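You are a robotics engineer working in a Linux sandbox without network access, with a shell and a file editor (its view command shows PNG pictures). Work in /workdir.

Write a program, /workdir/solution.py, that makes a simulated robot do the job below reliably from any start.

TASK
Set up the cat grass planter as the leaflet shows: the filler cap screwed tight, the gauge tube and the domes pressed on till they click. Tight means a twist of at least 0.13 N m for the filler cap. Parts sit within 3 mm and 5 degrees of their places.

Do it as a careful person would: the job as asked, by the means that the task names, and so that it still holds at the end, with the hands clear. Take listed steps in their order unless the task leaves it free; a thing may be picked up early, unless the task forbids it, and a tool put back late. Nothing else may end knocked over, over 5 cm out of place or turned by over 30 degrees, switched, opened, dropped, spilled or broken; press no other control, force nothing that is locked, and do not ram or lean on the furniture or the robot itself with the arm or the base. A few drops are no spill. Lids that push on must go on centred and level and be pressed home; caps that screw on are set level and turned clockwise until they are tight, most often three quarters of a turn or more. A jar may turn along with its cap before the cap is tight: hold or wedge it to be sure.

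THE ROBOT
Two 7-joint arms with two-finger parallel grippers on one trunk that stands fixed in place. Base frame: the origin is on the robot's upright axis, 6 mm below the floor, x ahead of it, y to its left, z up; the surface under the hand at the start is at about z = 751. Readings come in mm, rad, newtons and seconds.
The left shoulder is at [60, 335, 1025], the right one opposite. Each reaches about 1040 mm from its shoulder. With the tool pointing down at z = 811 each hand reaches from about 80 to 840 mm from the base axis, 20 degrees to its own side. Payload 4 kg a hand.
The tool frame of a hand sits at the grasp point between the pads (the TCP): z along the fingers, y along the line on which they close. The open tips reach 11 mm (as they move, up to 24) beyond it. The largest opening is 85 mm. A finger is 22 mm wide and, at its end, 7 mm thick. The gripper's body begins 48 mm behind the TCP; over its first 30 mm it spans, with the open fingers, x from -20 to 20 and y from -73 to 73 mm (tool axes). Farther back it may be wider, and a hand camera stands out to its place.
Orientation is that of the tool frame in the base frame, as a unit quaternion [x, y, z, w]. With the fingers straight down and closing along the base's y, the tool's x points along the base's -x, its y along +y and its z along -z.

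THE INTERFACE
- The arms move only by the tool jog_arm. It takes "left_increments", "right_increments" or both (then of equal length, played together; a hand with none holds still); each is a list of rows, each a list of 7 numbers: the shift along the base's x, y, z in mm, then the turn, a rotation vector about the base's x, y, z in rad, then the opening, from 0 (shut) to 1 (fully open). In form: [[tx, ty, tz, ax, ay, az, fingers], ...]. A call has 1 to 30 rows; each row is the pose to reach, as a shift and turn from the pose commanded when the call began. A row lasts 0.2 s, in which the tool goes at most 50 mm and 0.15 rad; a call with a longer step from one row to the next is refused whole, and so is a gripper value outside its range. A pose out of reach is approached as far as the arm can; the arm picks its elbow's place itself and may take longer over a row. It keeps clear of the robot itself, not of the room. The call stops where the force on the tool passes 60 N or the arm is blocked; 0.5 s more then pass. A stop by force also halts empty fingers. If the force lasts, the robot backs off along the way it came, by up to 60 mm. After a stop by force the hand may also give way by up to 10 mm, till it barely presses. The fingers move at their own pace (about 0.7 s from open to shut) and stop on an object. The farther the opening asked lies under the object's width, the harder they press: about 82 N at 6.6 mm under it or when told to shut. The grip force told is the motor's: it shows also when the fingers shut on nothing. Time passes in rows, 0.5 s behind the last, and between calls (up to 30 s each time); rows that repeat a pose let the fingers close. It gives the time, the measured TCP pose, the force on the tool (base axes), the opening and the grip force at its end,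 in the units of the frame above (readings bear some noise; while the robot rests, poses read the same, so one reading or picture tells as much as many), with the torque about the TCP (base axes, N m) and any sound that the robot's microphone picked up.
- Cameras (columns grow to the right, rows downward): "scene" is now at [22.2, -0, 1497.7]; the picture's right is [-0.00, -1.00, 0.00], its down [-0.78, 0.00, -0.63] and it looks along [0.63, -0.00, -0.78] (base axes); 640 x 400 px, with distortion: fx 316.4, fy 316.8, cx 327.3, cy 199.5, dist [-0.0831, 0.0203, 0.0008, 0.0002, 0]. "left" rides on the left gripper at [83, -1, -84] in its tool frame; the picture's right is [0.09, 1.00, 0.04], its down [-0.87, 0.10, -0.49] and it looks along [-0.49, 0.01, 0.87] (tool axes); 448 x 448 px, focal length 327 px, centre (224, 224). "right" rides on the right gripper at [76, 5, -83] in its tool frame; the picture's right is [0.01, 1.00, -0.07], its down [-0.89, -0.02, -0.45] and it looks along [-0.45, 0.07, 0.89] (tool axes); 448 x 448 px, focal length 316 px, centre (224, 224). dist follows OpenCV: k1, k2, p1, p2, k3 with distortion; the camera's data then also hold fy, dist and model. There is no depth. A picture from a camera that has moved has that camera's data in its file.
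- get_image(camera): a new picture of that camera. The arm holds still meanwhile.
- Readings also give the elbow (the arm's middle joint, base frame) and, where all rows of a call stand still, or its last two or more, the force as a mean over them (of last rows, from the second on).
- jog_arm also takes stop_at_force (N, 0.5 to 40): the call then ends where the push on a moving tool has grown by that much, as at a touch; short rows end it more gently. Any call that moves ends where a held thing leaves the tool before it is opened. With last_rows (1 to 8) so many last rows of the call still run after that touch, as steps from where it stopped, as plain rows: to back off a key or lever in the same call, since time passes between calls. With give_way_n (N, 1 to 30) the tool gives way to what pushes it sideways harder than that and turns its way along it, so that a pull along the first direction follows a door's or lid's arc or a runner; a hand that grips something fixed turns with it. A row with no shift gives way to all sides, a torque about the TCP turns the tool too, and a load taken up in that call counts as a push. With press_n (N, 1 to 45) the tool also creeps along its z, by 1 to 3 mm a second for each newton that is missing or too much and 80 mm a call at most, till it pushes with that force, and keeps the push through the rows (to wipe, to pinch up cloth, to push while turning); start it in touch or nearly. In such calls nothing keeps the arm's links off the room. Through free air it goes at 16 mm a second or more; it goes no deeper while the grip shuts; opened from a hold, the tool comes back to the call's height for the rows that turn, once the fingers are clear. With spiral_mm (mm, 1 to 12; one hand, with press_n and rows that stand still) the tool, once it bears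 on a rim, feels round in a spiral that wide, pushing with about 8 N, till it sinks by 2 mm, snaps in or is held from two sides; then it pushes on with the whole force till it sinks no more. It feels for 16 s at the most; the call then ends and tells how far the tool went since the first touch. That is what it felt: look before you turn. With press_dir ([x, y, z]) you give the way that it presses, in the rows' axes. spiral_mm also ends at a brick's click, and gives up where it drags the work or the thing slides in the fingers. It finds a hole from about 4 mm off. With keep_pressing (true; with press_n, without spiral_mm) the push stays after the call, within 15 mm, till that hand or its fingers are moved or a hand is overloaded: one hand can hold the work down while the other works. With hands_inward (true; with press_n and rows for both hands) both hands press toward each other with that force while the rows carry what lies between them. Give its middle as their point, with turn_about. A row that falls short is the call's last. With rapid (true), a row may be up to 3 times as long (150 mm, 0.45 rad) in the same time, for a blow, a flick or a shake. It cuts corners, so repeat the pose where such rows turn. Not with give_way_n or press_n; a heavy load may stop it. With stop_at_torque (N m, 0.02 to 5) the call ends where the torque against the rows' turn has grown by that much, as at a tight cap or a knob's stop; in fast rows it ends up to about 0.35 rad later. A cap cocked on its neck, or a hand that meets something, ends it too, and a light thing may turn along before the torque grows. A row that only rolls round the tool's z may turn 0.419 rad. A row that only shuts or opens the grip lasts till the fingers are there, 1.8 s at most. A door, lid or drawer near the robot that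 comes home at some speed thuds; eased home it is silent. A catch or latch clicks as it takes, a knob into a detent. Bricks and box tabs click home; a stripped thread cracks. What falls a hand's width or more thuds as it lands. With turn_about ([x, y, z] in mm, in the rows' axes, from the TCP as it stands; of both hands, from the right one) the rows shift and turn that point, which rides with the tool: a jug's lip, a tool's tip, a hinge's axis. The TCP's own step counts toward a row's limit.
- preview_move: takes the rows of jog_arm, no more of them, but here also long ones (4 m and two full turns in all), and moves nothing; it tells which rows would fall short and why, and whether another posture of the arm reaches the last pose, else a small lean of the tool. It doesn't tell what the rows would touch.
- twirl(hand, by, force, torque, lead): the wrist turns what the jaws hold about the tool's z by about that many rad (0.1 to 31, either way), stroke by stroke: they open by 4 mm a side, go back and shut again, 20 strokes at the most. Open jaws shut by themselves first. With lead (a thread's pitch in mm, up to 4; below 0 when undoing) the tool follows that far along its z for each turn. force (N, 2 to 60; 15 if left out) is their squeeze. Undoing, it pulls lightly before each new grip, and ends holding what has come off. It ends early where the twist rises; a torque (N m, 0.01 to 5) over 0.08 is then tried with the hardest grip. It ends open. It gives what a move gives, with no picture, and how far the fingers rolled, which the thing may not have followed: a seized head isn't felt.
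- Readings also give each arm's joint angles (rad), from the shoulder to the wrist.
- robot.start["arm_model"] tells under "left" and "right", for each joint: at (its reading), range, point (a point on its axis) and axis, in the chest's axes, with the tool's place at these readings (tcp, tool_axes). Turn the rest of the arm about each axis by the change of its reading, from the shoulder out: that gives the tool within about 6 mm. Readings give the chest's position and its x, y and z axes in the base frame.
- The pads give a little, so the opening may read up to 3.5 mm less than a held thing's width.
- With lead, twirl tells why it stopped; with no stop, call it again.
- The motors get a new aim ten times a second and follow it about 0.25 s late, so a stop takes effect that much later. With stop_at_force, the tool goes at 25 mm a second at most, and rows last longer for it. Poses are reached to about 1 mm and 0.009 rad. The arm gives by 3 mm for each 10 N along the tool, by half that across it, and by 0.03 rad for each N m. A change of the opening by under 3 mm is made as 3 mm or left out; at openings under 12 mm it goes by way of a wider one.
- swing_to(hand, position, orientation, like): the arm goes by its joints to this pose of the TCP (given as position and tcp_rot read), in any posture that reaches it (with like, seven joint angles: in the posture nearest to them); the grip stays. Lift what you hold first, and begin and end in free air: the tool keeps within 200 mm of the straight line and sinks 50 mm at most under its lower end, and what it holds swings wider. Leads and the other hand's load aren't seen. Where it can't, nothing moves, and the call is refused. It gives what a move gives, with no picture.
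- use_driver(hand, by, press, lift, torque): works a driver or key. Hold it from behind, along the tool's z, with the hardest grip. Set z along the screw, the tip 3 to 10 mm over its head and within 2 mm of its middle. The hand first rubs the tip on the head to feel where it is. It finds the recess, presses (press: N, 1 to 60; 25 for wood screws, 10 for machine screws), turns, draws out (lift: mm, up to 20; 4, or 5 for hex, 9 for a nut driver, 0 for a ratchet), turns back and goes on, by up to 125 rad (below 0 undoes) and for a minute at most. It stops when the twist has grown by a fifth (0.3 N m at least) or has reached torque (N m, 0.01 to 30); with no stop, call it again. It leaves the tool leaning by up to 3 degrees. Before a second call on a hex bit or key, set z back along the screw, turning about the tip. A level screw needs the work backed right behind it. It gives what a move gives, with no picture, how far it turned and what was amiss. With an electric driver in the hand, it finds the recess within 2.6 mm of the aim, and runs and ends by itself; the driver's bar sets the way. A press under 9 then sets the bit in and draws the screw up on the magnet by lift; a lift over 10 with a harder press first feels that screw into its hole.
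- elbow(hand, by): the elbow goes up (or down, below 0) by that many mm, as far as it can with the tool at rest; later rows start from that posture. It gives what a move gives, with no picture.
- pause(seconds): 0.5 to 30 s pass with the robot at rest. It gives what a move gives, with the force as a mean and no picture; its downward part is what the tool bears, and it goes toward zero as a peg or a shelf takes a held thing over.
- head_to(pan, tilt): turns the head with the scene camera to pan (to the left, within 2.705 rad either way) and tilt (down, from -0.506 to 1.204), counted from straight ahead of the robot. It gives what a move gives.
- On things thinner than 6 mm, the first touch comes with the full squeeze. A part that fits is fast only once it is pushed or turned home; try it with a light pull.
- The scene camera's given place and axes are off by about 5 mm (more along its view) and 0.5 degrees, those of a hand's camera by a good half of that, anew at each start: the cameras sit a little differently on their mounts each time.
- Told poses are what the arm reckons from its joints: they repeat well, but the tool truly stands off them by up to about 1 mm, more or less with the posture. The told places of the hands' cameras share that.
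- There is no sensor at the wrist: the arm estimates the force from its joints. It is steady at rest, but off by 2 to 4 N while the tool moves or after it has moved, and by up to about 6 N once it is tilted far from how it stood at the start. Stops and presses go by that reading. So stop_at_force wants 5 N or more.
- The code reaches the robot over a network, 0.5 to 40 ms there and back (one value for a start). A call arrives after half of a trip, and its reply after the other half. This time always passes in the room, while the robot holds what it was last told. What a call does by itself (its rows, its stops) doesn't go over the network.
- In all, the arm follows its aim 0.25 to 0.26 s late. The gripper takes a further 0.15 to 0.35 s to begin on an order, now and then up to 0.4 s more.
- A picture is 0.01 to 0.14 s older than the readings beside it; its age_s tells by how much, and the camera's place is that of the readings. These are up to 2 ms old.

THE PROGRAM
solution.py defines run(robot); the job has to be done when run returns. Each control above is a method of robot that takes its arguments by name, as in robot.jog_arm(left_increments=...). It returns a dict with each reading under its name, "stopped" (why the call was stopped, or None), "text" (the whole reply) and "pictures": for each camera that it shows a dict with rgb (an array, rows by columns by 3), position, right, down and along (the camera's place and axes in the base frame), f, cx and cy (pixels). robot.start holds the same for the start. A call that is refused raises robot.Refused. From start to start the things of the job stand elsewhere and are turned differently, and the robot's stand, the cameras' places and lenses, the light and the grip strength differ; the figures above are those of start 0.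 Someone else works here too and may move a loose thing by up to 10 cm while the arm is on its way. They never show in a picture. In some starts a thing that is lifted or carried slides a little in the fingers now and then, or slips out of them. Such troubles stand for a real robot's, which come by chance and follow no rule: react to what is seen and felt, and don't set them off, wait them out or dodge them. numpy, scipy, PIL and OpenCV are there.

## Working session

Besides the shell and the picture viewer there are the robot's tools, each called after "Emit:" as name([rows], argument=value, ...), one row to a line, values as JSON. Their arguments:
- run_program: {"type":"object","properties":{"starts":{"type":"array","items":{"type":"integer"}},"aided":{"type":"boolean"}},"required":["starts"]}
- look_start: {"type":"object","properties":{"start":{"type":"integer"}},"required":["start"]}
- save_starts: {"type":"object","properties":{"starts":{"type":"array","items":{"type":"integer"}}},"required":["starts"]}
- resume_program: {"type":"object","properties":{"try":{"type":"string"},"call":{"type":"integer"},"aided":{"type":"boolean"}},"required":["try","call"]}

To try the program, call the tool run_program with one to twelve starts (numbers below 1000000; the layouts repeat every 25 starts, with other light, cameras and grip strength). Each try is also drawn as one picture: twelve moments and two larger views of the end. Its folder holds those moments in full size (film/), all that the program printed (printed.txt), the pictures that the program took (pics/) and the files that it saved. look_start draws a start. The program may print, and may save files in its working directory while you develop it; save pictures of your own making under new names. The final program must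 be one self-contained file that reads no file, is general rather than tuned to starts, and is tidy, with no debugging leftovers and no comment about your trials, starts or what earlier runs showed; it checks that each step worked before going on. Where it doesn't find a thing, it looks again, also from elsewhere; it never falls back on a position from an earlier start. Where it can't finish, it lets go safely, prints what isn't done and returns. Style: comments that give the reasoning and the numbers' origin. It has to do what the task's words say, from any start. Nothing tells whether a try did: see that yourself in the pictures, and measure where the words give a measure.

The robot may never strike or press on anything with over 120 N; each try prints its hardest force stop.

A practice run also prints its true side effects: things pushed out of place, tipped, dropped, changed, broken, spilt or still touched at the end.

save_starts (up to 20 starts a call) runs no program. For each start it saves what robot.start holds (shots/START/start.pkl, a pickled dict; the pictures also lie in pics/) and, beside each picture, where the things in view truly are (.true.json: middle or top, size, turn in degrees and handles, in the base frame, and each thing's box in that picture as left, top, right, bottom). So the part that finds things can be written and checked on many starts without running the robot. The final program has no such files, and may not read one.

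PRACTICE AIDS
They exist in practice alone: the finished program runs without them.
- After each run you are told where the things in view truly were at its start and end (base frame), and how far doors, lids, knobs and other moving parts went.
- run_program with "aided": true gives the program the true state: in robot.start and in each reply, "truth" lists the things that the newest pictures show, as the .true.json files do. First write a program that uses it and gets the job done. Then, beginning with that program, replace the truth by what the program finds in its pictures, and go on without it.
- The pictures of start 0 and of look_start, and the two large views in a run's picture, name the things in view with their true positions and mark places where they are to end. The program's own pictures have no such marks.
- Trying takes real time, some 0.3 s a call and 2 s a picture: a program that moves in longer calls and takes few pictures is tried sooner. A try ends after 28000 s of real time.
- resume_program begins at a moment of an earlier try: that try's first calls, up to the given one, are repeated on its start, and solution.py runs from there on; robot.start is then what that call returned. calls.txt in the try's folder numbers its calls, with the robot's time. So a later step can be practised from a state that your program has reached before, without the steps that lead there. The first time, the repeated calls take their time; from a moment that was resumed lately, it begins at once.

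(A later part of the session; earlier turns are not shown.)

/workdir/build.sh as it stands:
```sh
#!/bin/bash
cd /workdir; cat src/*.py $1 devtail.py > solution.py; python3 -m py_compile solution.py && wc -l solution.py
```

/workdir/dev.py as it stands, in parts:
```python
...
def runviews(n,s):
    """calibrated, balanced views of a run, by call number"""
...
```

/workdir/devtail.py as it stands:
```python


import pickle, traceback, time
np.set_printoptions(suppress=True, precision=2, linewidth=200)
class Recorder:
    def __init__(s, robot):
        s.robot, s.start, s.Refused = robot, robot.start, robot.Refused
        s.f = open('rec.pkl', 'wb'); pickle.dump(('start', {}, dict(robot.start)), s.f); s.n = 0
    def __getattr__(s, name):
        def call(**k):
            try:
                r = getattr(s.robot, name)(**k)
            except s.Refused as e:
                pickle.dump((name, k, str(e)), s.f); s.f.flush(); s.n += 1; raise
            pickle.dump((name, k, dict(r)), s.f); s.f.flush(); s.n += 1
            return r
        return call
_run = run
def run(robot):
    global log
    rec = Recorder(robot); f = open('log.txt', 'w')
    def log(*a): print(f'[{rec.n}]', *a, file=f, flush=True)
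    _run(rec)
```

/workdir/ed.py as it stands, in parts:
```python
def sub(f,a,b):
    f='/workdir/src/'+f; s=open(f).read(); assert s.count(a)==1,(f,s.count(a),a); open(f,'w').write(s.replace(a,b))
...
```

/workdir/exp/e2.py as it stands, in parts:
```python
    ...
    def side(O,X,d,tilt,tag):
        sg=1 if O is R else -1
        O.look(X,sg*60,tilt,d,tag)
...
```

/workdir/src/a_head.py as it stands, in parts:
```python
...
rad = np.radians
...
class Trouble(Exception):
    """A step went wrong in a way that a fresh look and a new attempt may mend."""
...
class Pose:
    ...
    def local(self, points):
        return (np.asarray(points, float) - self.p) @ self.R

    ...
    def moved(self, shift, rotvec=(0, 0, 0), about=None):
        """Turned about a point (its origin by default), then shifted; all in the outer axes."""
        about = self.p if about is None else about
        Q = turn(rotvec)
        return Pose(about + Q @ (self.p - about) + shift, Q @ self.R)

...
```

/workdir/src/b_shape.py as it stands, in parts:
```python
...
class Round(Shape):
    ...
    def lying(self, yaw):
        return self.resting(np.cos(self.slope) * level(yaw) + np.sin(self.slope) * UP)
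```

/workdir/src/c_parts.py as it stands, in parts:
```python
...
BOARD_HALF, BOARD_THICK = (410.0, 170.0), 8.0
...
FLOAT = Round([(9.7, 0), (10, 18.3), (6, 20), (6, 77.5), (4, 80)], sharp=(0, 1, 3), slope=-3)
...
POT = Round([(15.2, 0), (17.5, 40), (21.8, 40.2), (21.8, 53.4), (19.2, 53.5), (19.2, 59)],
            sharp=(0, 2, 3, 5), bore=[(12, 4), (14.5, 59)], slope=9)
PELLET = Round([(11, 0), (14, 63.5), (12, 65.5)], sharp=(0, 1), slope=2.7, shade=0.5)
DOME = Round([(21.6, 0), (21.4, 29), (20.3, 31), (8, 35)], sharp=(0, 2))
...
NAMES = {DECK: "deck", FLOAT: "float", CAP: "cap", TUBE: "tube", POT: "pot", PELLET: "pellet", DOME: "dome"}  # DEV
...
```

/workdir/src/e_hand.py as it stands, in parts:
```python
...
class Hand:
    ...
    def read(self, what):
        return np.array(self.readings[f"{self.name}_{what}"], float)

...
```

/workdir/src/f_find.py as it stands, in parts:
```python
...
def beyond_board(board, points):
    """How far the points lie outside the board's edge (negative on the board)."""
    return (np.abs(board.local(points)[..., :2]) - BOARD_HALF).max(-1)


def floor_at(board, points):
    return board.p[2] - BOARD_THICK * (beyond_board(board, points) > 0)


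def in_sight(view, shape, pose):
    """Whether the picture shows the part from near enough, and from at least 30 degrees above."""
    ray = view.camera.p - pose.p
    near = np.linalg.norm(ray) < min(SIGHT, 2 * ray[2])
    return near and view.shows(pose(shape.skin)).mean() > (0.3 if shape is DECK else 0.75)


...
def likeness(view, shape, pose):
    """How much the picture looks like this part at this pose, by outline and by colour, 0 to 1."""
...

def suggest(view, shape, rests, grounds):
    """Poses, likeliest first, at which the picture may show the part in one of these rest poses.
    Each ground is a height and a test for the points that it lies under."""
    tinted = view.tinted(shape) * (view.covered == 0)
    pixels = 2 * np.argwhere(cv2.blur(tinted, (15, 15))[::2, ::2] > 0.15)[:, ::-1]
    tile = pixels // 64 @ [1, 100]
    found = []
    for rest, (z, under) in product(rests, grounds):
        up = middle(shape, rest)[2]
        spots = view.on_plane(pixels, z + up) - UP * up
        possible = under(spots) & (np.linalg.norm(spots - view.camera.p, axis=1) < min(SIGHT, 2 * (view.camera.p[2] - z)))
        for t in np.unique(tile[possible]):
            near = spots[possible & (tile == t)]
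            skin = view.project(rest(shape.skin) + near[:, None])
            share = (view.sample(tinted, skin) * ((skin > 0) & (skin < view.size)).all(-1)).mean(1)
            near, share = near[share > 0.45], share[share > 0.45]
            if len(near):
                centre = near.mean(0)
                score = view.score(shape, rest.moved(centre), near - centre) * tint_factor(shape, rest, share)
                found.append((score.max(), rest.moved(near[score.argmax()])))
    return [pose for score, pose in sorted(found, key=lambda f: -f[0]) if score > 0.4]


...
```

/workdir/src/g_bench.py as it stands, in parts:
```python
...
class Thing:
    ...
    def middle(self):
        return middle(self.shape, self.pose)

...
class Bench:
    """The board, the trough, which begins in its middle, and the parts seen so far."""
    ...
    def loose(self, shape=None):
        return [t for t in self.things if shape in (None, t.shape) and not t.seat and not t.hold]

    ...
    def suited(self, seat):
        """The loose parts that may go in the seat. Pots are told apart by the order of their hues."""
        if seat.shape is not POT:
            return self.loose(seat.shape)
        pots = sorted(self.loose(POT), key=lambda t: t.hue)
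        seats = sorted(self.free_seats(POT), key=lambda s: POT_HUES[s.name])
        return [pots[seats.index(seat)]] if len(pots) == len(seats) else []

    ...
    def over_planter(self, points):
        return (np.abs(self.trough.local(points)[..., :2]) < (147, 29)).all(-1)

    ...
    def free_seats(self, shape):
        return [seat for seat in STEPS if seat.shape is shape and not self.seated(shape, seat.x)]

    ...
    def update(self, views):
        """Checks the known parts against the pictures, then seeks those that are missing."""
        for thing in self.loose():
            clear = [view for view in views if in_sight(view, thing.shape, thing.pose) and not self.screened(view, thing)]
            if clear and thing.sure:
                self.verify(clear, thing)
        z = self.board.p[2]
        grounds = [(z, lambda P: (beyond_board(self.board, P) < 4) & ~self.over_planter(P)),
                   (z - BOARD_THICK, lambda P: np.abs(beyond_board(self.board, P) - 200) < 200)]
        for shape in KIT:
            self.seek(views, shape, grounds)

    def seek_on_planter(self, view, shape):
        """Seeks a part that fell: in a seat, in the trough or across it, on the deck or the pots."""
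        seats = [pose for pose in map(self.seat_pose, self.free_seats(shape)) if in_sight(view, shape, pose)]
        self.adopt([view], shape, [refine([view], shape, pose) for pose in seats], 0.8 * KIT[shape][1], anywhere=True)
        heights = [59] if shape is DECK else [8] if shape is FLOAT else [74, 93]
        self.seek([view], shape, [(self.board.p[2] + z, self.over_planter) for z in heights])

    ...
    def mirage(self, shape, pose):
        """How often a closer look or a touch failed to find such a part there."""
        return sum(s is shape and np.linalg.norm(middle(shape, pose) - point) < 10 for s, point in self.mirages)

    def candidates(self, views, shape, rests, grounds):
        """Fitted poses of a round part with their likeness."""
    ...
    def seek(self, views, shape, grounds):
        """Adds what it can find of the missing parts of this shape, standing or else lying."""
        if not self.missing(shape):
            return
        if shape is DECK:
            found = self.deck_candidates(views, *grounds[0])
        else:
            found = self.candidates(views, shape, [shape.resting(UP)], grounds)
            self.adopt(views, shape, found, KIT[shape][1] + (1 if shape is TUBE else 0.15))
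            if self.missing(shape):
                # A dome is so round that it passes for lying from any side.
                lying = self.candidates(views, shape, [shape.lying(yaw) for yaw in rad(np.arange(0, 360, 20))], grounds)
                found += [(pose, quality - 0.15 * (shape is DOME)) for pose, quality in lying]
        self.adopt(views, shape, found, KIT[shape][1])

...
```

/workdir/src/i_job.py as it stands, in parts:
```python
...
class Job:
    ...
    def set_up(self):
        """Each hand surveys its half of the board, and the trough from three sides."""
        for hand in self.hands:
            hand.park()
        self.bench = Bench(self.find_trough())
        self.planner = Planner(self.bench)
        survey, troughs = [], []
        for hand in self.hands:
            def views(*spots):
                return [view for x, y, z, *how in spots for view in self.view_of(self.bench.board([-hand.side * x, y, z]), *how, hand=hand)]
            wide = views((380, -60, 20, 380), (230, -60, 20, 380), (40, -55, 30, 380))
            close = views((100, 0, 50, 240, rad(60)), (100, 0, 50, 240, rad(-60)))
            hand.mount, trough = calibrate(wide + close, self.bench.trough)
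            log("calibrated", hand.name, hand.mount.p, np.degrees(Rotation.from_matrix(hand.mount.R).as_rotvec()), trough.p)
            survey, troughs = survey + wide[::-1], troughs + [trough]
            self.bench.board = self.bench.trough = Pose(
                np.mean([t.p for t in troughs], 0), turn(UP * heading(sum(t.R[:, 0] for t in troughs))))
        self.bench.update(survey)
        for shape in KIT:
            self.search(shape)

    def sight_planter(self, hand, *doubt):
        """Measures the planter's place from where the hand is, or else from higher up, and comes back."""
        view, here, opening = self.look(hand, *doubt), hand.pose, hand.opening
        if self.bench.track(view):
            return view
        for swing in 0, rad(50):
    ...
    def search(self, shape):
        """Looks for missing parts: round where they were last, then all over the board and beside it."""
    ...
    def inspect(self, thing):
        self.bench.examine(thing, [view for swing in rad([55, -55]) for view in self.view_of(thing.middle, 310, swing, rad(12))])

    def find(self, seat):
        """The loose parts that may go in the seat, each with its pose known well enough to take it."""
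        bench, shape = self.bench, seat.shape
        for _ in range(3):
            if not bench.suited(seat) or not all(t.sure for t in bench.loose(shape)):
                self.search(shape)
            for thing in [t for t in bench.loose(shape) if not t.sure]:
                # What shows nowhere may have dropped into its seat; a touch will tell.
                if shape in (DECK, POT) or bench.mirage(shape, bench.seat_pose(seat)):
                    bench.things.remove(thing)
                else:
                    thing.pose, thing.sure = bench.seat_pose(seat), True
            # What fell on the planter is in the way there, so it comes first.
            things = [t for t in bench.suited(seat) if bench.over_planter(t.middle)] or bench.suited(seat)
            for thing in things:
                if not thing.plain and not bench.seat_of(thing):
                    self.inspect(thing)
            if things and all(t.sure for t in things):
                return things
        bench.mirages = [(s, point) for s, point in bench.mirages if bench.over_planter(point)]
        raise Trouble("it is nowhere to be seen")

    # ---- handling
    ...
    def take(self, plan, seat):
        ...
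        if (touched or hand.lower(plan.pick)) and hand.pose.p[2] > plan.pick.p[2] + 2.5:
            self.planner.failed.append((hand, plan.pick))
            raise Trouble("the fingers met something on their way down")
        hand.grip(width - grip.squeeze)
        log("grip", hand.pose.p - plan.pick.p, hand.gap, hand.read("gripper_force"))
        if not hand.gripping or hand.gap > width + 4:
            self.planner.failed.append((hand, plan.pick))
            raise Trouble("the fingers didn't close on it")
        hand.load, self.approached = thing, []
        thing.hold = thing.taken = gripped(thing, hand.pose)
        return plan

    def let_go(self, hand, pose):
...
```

```bash
cd /workdir && cat > t51.py <<'E'
from dev2 import *
import sys
log=lambda *a:None
for n,s in [(34,335),(34,331),(34,325),(34,327)]:
    V,T,C=runviews(n,s)
    B=Bench(T); z=T.p[2]
    grounds=[(z, lambda P: (beyond_board(T, P) < 4) & ~B.over_planter(P)),(z - BOARD_THICK, lambda P: np.abs(beyond_board(T, P) - 200) < 200)]
    for k,v in V.items():
        if v.cam=='scene' or not (k<30 or s==335 and 214<k<300): continue
        for sh in PELLET,FLOAT,POT:
            for p,q in B.candidates([v],sh,[sh.lying(y) for y in rad(np.arange(0,360,20))],grounds):
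                if q>0.55 and beyond_board(T,middle(sh,p))>0:
                    print(s,k,NAMES[sh],T.local(middle(sh,p)).round(),'%.2f'%q,np.round([likeness(v,sh,p.moved(p.axis*(1,1,0)*d*sh.height)) for d in(-1,-.6,.6,1)],2))
    del V,C
E
time python3 t51.py
```

```text
335 7 pellet [-234. -309.    5.] 0.56 [-0.02  0.04  0.27  0.34]
335 9 pellet [-112. -281.    5.] 0.61 [-0.03 -0.01  0.33  0.27]
335 9 pellet [-112. -310.    5.] 0.61 [-0.03  0.06  0.44  0.43]
335 9 pellet [-107. -311.    5.] 0.64 [-0.01 -0.    0.4   0.33]
335 17 pellet [ 126. -213.    5.] 0.57 [0.5  0.69 0.56 0.48]
335 19 pellet [  39. -311.    5.] 0.69 [0.   0.53 0.43 0.33]
335 19 pellet [  -2. -215.    5.] 0.55 [0.31 0.47 0.52 0.39]
335 19 pellet [  40. -310.    5.] 0.68 [0.   0.64 0.5  0.43]
335 19 pellet [ -21. -212.    5.] 0.64 [0.   0.52 0.56 0.53]
335 19 pellet [  35. -215.    5.] 0.58 [0.29 0.37 0.49 0.32]
335 19 pellet [ -10. -215.    5.] 0.55 [0.14 0.37 0.4  0.18]
335 21 pellet [ -96. -213.    5.] 0.58 [0.47 0.51 0.48 0.38]
335 21 pellet [ -69. -309.    5.] 0.70 [0.   0.56 0.49 0.43]
335 216 float [ 143. -487.    1.] 0.63 [0.   0.03 0.36 0.11]
335 216 float [ -30. -486.    1.] 0.71 [ 0.23  0.12  0.03 -0.03]
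335 216 float [ -27. -489.    1.] 0.67 [ 0.13  0.62  0.02 -0.01]
335 220 pellet [-167. -249.    5.] 0.59 [0.   0.28 0.28 0.13]
335 220 pellet [-262. -506.    5.] 0.57 [0.16 0.45 0.49 0.5 ]
335 222 float [ 140. -489.    1.] 0.59 [-0.01  0.02  0.26  0.15]
335 226 pellet [ 167. -475.    5.] 0.57 [-0.04  0.28  0.18  0.18]
335 226 pellet [ 242. -477.    5.] 0.57 [0.31 0.42 0.38 0.26]
335 229 pellet [-152. -414.    5.] 0.63 [-0.03  0.02  0.41  0.35]
335 232 pellet [-194. -239.    5.] 0.57 [-0.    0.19  0.3   0.08]
335 232 pellet [-229. -513.    5.] 0.66 [0.   0.5  0.23 0.05]
335 232 pellet [  76. -518.    5.] 0.63 [0.58 0.57 0.19 0.02]
335 232 pellet [-150. -240.    5.] 0.56 [-0.01  0.11  0.27  0.24]
335 232 pellet [-149. -468.    5.] 0.63 [-0.02 -0.05  0.33  0.18]
335 232 float [ -38. -216.    1.] 0.59 [-0.04  0.06  0.07 -0.01]
335 232 float [ -36. -214.    1.] 0.64 [ 0.    0.14  0.16 -0.02]
335 232 float [-167. -213.    1.] 0.70 [-0.16  0.68  0.26  0.17]
335 232 float [-165. -213.    1.] 0.68 [-0.02  0.68  0.29  0.04]
335 238 pellet [-316. -511.    5.] 0.66 [-0.17  0.43  0.61  0.3 ]
335 238 pellet [-276. -512.    5.] 0.68 [0.22 0.5  0.57 0.29]
335 238 pellet [-315. -509.    5.] 0.58 [0.09 0.5  0.64 0.67]
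335 238 pellet [-301. -511.    5.] 0.65 [0.05 0.35 0.47 0.06]
335 238 pellet [-313. -511.    5.] 0.56 [ 0.05  0.35  0.34 -0.05]
335 238 pellet [-233. -513.    5.] 0.62 [0.09 0.39 0.54 0.27]
335 238 pellet [-265. -512.    5.] 0.61 [0.01 0.28 0.52 0.25]
335 238 pellet [-299. -509.    5.] 0.67 [0.29 0.61 0.62 0.62]
335 238 pellet [-300. -509.    5.] 0.61 [0.44 0.49 0.48 0.33]
335 238 pellet [-148. -514.    5.] 0.58 [0.02 0.28 0.37 0.08]
335 238 float [-299. -488.    1.] 0.55 [0.28 0.31 0.16 0.06]
335 244 float [-253. -219.    1.] 0.73 [ 0.   -0.13  0.21  0.01]
335 244 float [-236. -219.    1.] 0.66 [ 0.    0.43  0.08 -0.02]
335 244 float [ -19. -297.    1.] 0.60 [0.   0.51 0.36 0.14]
335 244 float [ -27. -299.    1.] 0.58 [-0.45  0.5   0.21  0.23]
335 244 float [  -5. -299.    1.] 0.59 [0.   0.27 0.11 0.02]
335 244 float [ -15. -519.    1.] 0.62 [ 0.    0.24  0.05 -0.  ]
335 250 pellet [-151. -414.    5.] 0.63 [-0.03  0.02  0.41  0.34]
335 253 pellet [-195. -238.    5.] 0.56 [0.04 0.18 0.29 0.11]
335 253 pellet [-224. -513.    5.] 0.67 [0.   0.5  0.22 0.03]
335 253 pellet [  76. -518.    5.] 0.62 [0.54 0.59 0.2  0.03]
335 253 pellet [-157. -240.    5.] 0.61 [0.09 0.16 0.39 0.26]
335 253 float [ -36. -216.    1.] 0.63 [-0.07  0.08  0.09 -0.  ]
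335 253 float [-160. -214.    1.] 0.73 [-0.09  0.35  0.23  0.15]
335 253 float [-161. -213.    1.] 0.73 [0.02 0.63 0.23 0.01]
335 257 float [-105. -362.    1.] 0.56 [0.   0.37 0.2  0.12]
335 259 pellet [-320. -511.    5.] 0.72 [-0.15  0.39  0.6   0.29]
335 259 pellet [-313. -509.    5.] 0.56 [0.16 0.5  0.64 0.66]
335 259 pellet [-278. -512.    5.] 0.68 [0.24 0.53 0.58 0.3 ]
335 259 pellet [-300. -511.    5.] 0.66 [0.05 0.35 0.45 0.08]
335 259 pellet [-314. -511.    5.] 0.55 [ 0.05  0.35  0.35 -0.03]
335 259 pellet [-235. -512.    5.] 0.63 [0.09 0.4  0.53 0.26]
335 259 pellet [-300. -509.    5.] 0.67 [0.3  0.6  0.62 0.62]
335 259 pellet [-277. -512.    5.] 0.62 [0.03 0.32 0.52 0.24]
335 259 pellet [-299. -509.    5.] 0.61 [0.44 0.49 0.5  0.36]
335 259 pellet [-164. -514.    5.] 0.56 [0.04 0.29 0.38 0.12]
335 259 float [-300. -488.    1.] 0.58 [0.25 0.31 0.12 0.06]
335 271 float [-287. -479.    1.] 0.59 [0.   0.1  0.29 0.11]
335 271 pot [-442.  -87.   12.] 0.61 [-0.13 -0.08 -0.04  0.  ]
335 273 pellet [-151. -414.    5.] 0.62 [-0.03  0.02  0.42  0.35]
335 275 pellet [-284. -299.    5.] 0.56 [-0.03  0.03  0.32  0.23]
335 277 pot [-441.   61.   12.] 0.56 [-0.02 -0.02 -0.03  0.  ]
335 279 pellet [-150. -301.    5.] 0.58 [-0.02  0.01  0.38  0.35]
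335 281 pellet [  29. -232.    5.] 0.75 [ 0.41  0.56  0.   -0.02]
335 281 pot [  61. -226.   12.] 0.59 [0.   0.1  0.12 0.26]
335 286 pellet [-127. -228.    5.] 0.66 [-0.01 -0.02  0.34  0.23]
335 286 float [-258. -207.    1.] 0.56 [0.43 0.52 0.38 0.21]
335 288 pellet [-243. -223.    5.] 0.77 [0.47 0.5  0.24 0.1 ]
335 288 pellet [-255. -222.    5.] 0.73 [0.   0.25 0.39 0.18]
335 288 float [ -84. -480.    1.] 0.66 [0.   0.17 0.02 0.  ]
335 290 pellet [-296. -220.    5.] 0.55 [0.07 0.3  0.45 0.28]
335 292 pellet [ -99. -464.    5.] 0.55 [0.   0.41 0.25 0.11]
335 292 pellet [-102. -463.    5.] 0.57 [0.   0.32 0.32 0.13]
335 294 pellet [-214. -220.    5.] 0.64 [0.01 0.46 0.34 0.13]
335 294 pellet [-207. -221.    5.] 0.57 [0.11 0.52 0.28 0.05]
335 294 pellet [  13. -220.    5.] 0.55 [0.   0.34 0.44 0.39]
335 294 pellet [-133. -393.    5.] 0.62 [-0.01 -0.03  0.31  0.18]
335 296 pellet [-260. -221.    5.] 0.55 [0.   0.21 0.24 0.08]
331 5 pot [-205. -179.   13.] 0.56 [0.18 0.24 0.26 0.04]
331 7 pellet [-269. -297.    5.] 0.63 [-0.02 -0.03  0.37  0.28]
331 9 pellet [ 246. -172.    6.] 0.63 [0.01 0.21 0.2  0.  ]
331 9 pellet [-149. -295.    5.] 0.57 [-0.02  0.03  0.46  0.29]
331 17 float [ 230. -206.    1.] 0.74 [0.34 0.64 0.28 0.16]
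331 17 float [ 262. -206.    1.] 0.56 [ 0.2   0.35  0.23 -0.01]
331 17 float [ 243. -206.    1.] 0.64 [0.   0.86 0.26 0.27]
331 19 pellet [  18. -213.    5.] 0.62 [0.31 0.57 0.34 0.21]
331 25 pellet [ -34. -210.    5.] 0.61 [0.   0.35 0.16 0.05]
331 25 pellet [  -5. -249.    5.] 0.56 [-0.15  0.41  0.08  0.01]
325 17 pellet [ 138. -213.    5.] 0.57 [0.17 0.43 0.43 0.29]
325 21 float [-166. -196.    1.] 0.56 [0.   0.   0.18 0.02]
325 21 float [-159. -191.    1.] 0.59 [-0.02  0.09  0.08  0.  ]
327 9 pellet [-145.  179.    5.] 0.63 [0.7  0.73 0.35 0.07]
327 9 pellet [-146.  174.   13.] 0.61 [0.67 0.77 0.39 0.19]
327 9 pellet [-164.  181.    4.] 0.63 [0.31 0.42 0.47 0.18]
327 9 pellet [-146.  181.    5.] 0.56 [0.02 0.22 0.41 0.24]
327 9 pellet [-171.  175.   13.] 0.74 [0.5  0.57 0.46 0.15]
327 9 pellet [-144.  175.   13.] 0.58 [0.02 0.27 0.33 0.19]
327 9 pellet [-129.  179.    5.] 0.56 [0.07 0.4  0.59 0.57]
327 13 pellet [-20. 181.   4.] 0.68 [0.   0.76 0.39 0.42]
real	6m30.232s
user	6m27.488s
sys	0m1.101s
```

```bash
cd /workdir && cp -r src bak/src_034 && cat > e60.py <<'E'
from ed import *
sub('g_bench','''        grounds = [(z, lambda P: (beyond_board(self.board, P) < 4) & ~self.over_planter(P)),
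                   (z - BOARD_THICK, lambda P: np.abs(beyond_board(self.board, P) - 200) < 200)]
''','''        grounds = [(z, lambda P: (beyond_board(self.board, P) < 4) & ~self.over_planter(P)),
                   (z - BOARD_THICK, lambda P: on_table(self.board, P))]
''')
sub('f_find','''def floor_at(board, points):''','''def on_table(board, points):
    """Which points may lie over the bare table, which ends a little way before the board."""
    beyond = beyond_board(board, points)
    return (beyond > 0) & (beyond < 400) & (board.local(points)[..., 1] > -BOARD_HALF[1] - 60)


def floor_at(board, points):''')
sub('f_find','''def suggest(view''','''def streakiness(views, shape, pose):
    """How much too well a lying part also fits farther along its axis, as a strip of shade or the
    table's edge does. The real thing keeps a likeness of about 0.1 there."""
    shifted = [pose.moved(way * 0.6 * shape.height * pose.axis * (1, 1, 0)) for way in (-1, 1)]
    alike = [[likeness(view, shape, p) for p in shifted] for view in views if in_sight(view, shape, pose)]
    return max(np.mean(alike or [0], axis=0).max() - 0.15, 0)


def suggest(view''')
sub('g_bench','''                # A dome is so round that it passes for lying from any side.
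                lying = self.candidates(views, shape, [shape.lying(yaw) for yaw in rad(np.arange(0, 360, 20))], grounds)
                found += [(pose, quality - 0.15 * (shape is DOME)) for pose, quality in lying]
''','''                rests = [shape.lying(yaw) for yaw in rad(np.arange(0, 360, 20))]
                for pose, quality in self.candidates(views, shape, rests, grounds):
                    # A dome is so round that it passes for lying from any side.
                    doubt = streakiness(views, shape, pose) if shape in (FLOAT, PELLET) else 0.15 * (shape is DOME)
                    found.append((pose, quality - doubt))
''')
sub('g_bench','''        seats = [pose for pose in map(self.seat_pose, self.free_seats(shape)) if in_sight(view, shape, pose)]
''','''        seats = [pose for pose in map(self.seat_pose, self.free_seats(shape))
                 if in_sight(view, shape, pose) and not self.mirage(shape, pose)]
''')
sub('i_job','''        hand.load, self.approached = thing, []
''','''        hand.load, self.approached = thing, []
        # It may slip into a seat that was felt to be empty.
        self.bench.mirages = [(s, point) for s, point in self.bench.mirages if not self.bench.over_planter(point)]
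''')
sub('i_job','''        bench.mirages = [(s, point) for s, point in bench.mirages if bench.over_planter(point)]
        raise Trouble("it is nowhere to be seen")
''','''        # A part may have been dismissed wrongly, so the next search begins with an open mind.
        bench.mirages = [(s, point) for s, point in bench.mirages if bench.over_planter(point)]
        things = [t for t in bench.suited(seat) if t.sure and t.plain]
        if not things:
            raise Trouble("it is nowhere to be seen")
        return things
''')
sub('i_job','''        self.bench.update(survey)
''','''        self.bench.update(survey)
        # Well off the board, something else may have passed for a part.
        for thing in self.bench.loose():
            if beyond_board(self.bench.board, thing.middle) > 50:
                self.inspect(thing)
                if not thing.sure:
                    self.bench.things.remove(thing)
                    self.bench.update(survey)
''')
E
cat ed.py; PYTHONPATH=/workdir python3 e60.py && ./build.sh && python3 - <<'E'
import glob,re,numpy as np
out=[]
for d in sorted(glob.glob('/workdir/runs/0[23]*_start*')):
    try: L=open(d+'/log.txt').read().split('\n')
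    except: continue
    c=[l for l in L if 'calibrated' in l]
    if not c: continue
    tp=np.array(re.findall(r'\[([^\]]*)\]',c[-1])[3].split(),float)
    for l in L:
        if ' plan ' in l and ' at [' in l:
            p=np.array(re.search(r' at \[([^\]]*)\]',l)[1].split(),float)-tp
            if p[0]<-175 or p[0]>150 or abs(p[1])>450: out.append((d[-12:],l.split()[3],p.round().tolist()))
for o in out: print(o)
E
```

```text
def sub(f,a,b):
    f='/workdir/src/'+f; s=open(f).read(); assert s.count(a)==1,(f,s.count(a),a); open(f,'w').write(s.replace(a,b))
def between(f,a,z,b):
    """replace from the start of a up to (not including) z"""
    f='/workdir/src/'+f; s=open(f).read(); assert s.count(a)==1,(f,s.count(a),a); i=s.index(a); j=s.index(z,i+len(a)) if z else len(s); open(f,'w').write(s[:i]+b+s[j:])Traceback (most recent call last):
  File "/workdir/e60.py", line 2, in <module>
    sub('g_bench','''        grounds = [(z, lambda P: (beyond_board(self.board, P) < 4) & ~self.over_planter(P)),
    ~~~^^^^^^^^^^^^^^^^^^^^^^^^^^^^^^^^^^^^^^^^^^^^^^^^^^^^^^^^^^^^^^^^^^^^^^^^^^^^^^^^^^^^^^^^^^^^^^^^^^^^^^^^^^
                       (z - BOARD_THICK, lambda P: np.abs(beyond_board(self.board, P) - 200) < 200)]
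                       ^^^^^^^^^^^^^^^^^^^^^^^^^^^^^^^^^^^^^^^^^^^^^^^^^^^^^^^^^^^^^^^^^^^^^^^^^^^^^
    ''','''        grounds = [(z, lambda P: (beyond_board(self.board, P) < 4) & ~self.over_planter(P)),
    ^^^^^^^^^^^^^^^^^^^^^^^^^^^^^^^^^^^^^^^^^^^^^^^^^^^^^^^^^^^^^^^^^^^^^^^^^^^^^^^^^^^^^^^^^^^^^^^^^^^
                       (z - BOARD_THICK, lambda P: on_table(self.board, P))]
                       ^^^^^^^^^^^^^^^^^^^^^^^^^^^^^^^^^^^^^^^^^^^^^^^^^^^^^
    ''')
    ^^^^
  File "/workdir/ed.py", line 2, in sub
    f='/workdir/src/'+f; s=open(f).read(); assert s.count(a)==1,(f,s.count(a),a); open(f,'w').write(s.replace(a,b))
                           ~~~~^^^
FileNotFoundError: [Errno 2] No such file or directory: '/workdir/src/g_bench'
```

```bash
cd /workdir && sed -i "s|f='/workdir/src/'+f;|f='/workdir/src/'+f.replace('.py','')+'.py';|" ed.py && PYTHONPATH=/workdir python3 e60.py && ./build.sh && python3 - <<'E'
import glob,re,numpy as np
out=[]
for d in sorted(glob.glob('/workdir/runs/0[23]*_start*')):
    try: L=open(d+'/log.txt').read().split('\n')
    except: continue
    c=[l for l in L if 'calibrated' in l]
    if not c: continue
    tp=np.array(re.findall(r'\[([^\]]*)\]',c[-1])[3].split(),float)
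    for l in L:
        if ' plan ' in l and ' at [' in l:
            p=np.array(re.search(r' at \[([^\]]*)\]',l)[1].split(),float)-tp
            if p[0]<-175 or p[0]>150 or abs(p[1])>450: out.append((d[-12:],l.split()[3],p.round().tolist()))
for o in out: print(o)
E
```

```text
1922 solution.py
('022_start203', 'pellet', [-190.0, 369.0, 32.0])
('022_start205', 'dome', [-180.0, 349.0, 17.0])
('022_start211', 'tube', [-194.0, -385.0, 11.0])
('022_start214', 'dome', [-179.0, 279.0, 15.0])
('023_start205', 'dome', [-179.0, 348.0, 18.0])
('023_start211', 'tube', [-195.0, -384.0, 10.0])
('023_start214', 'dome', [-178.0, 279.0, 14.0])
('023_start220', 'dome', [-180.0, -320.0, 17.0])
('024_start226', 'float', [-193.0, -167.0, 39.0])
('024_start226', 'dome', [-221.0, -364.0, 17.0])
('024_start228', 'pellet', [-190.0, 373.0, 32.0])
('024_start231', 'tube', [-230.0, -458.0, 5.0])
('024_start231', 'pellet', [-200.0, -361.0, 34.0])
('024_start231', 'pellet', [-192.0, -195.0, 34.0])
('024_start233', 'cap', [-188.0, 178.0, 8.0])
('024_start233', 'dome', [-216.0, 344.0, 17.0])
('024_start234', 'cap', [-179.0, 365.0, 8.0])
('024_start237', 'dome', [-239.0, 359.0, 18.0])
('025_start240', 'cap', [-204.0, 236.0, 8.0])
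('025_start240', 'dome', [-206.0, 337.0, 17.0])
('025_start243', 'pellet', [-224.0, -226.0, 33.0])
('025_start243', 'pellet', [-235.0, -343.0, 33.0])
('025_start243', 'dome', [-177.0, -225.0, 18.0])
('025_start247', 'pot', [-195.0, 274.0, 28.0])
('025_start247', 'dome', [-187.0, 347.0, 17.0])
('025_start255', 'dome', [-181.0, 349.0, 18.0])
('025_start261', 'tube', [-194.0, -385.0, 11.0])
('026_start240', 'cap', [-205.0, 237.0, 9.0])
('026_start240', 'dome', [-206.0, 337.0, 17.0])
('026_start247', 'pot', [-195.0, 274.0, 28.0])
('026_start247', 'dome', [-187.0, 347.0, 17.0])
('026_start262', 'dome', [-240.0, 358.0, 17.0])
('026_start264', 'dome', [-184.0, 280.0, 14.0])
('026_start265', 'cap', [-205.0, 236.0, 9.0])
('026_start265', 'dome', [-206.0, 336.0, 18.0])
('026_start268', 'pellet', [-224.0, -226.0, 33.0])
('026_start268', 'pellet', [-236.0, -344.0, 33.0])
('026_start268', 'dome', [-178.0, -225.0, 18.0])
('027_start246', 'pot', [-187.0, 175.0, 29.0])
('027_start246', 'dome', [-184.0, 328.0, 17.0])
('027_start270', 'dome', [-179.0, -320.0, 18.0])
('027_start271', 'pot', [-189.0, 175.0, 30.0])
('027_start271', 'dome', [-186.0, 327.0, 17.0])
('027_start272', 'pot', [-195.0, 274.0, 30.0])
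('027_start272', 'dome', [-187.0, 346.0, 18.0])
('027_start276', 'float', [-192.0, -168.0, 40.0])
('027_start276', 'dome', [-220.0, -364.0, 17.0])
('027_start278', 'pellet', [-191.0, 370.0, 32.0])
('030_start280', 'dome', [-181.0, 350.0, 17.0])
('030_start281', 'tube', [-202.0, -411.0, 2.0])
('030_start281', 'pellet', [-200.0, -362.0, 32.0])
('030_start281', 'pellet', [-191.0, -195.0, 32.0])
('030_start283', 'cap', [-187.0, 178.0, 9.0])
('030_start283', 'dome', [-217.0, 344.0, 18.0])
('030_start284', 'cap', [-178.0, 364.0, 8.0])
('030_start286', 'tube', [-195.0, -384.0, 12.0])
('030_start287', 'dome', [-239.0, 359.0, 17.0])
('030_start289', 'dome', [-179.0, 278.0, 14.0])
('030_start290', 'cap', [-203.0, 236.0, 9.0])
('030_start290', 'dome', [-206.0, 336.0, 18.0])
('031_start281', 'tube', [-202.0, -411.0, 3.0])
('031_start281', 'pellet', [-200.0, -361.0, 32.0])
('031_start281', 'pellet', [-191.0, -195.0, 33.0])
('031_start293', 'pellet', [-224.0, -227.0, 32.0])
('031_start293', 'pellet', [-236.0, -344.0, 33.0])
('031_start293', 'dome', [-177.0, -226.0, 17.0])
('031_start295', 'dome', [-179.0, -319.0, 18.0])
('031_start296', 'pot', [-189.0, 174.0, 29.0])
('031_start296', 'dome', [-186.0, 326.0, 17.0])
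('031_start297', 'pot', [-196.0, 275.0, 30.0])
('031_start297', 'dome', [-189.0, 347.0, 18.0])
('031_start301', 'float', [-191.0, -169.0, 40.0])
('031_start301', 'dome', [-220.0, -365.0, 17.0])
('032_start303', 'pellet', [-191.0, 371.0, 32.0])
('032_start305', 'dome', [-180.0, 350.0, 17.0])
('032_start306', 'tube', [-203.0, -413.0, 5.0])
('032_start306', 'pellet', [-200.0, -361.0, 33.0])
('032_start306', 'pellet', [-191.0, -195.0, 33.0])
('032_start308', 'cap', [-188.0, 177.0, 8.0])
('032_start308', 'dome', [-217.0, 343.0, 17.0])
('032_start309', 'cap', [-178.0, 364.0, 9.0])
('032_start311', 'tube', [-195.0, -384.0, 14.0])
('032_start312', 'dome', [-239.0, 359.0, 18.0])
('033_start311', 'tube', [-195.0, -384.0, 13.0])
('033_start314', 'dome', [-179.0, 279.0, 15.0])
('033_start315', 'cap', [-205.0, 237.0, 8.0])
('033_start315', 'dome', [-207.0, 337.0, 17.0])
('033_start318', 'pellet', [-224.0, -226.0, 33.0])
('033_start318', 'pellet', [-236.0, -344.0, 33.0])
('033_start318', 'dome', [-177.0, -224.0, 17.0])
('033_start320', 'dome', [-178.0, -320.0, 17.0])
('033_start321', 'pot', [-188.0, 174.0, 30.0])
('033_start321', 'dome', [-185.0, 327.0, 18.0])
('033_start322', 'pot', [-196.0, 273.0, 29.0])
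('033_start322', 'dome', [-188.0, 345.0, 18.0])
('034_start324', 'cap', [-176.0, 323.0, 9.0])
('034_start326', 'float', [-193.0, -167.0, 40.0])
('034_start326', 'dome', [-222.0, -364.0, 18.0])
('034_start328', 'pellet', [-190.0, 371.0, 32.0])
('034_start330', 'dome', [-182.0, 351.0, 17.0])
('034_start331', 'tube', [-210.0, -426.0, 5.0])
('034_start331', 'pellet', [-201.0, -361.0, 33.0])
('034_start331', 'pellet', [-192.0, -194.0, 34.0])
('034_start333', 'cap', [-188.0, 176.0, 9.0])
('034_start333', 'dome', [-217.0, 342.0, 17.0])
('034_start334', 'cap', [-180.0, 365.0, 9.0])
```

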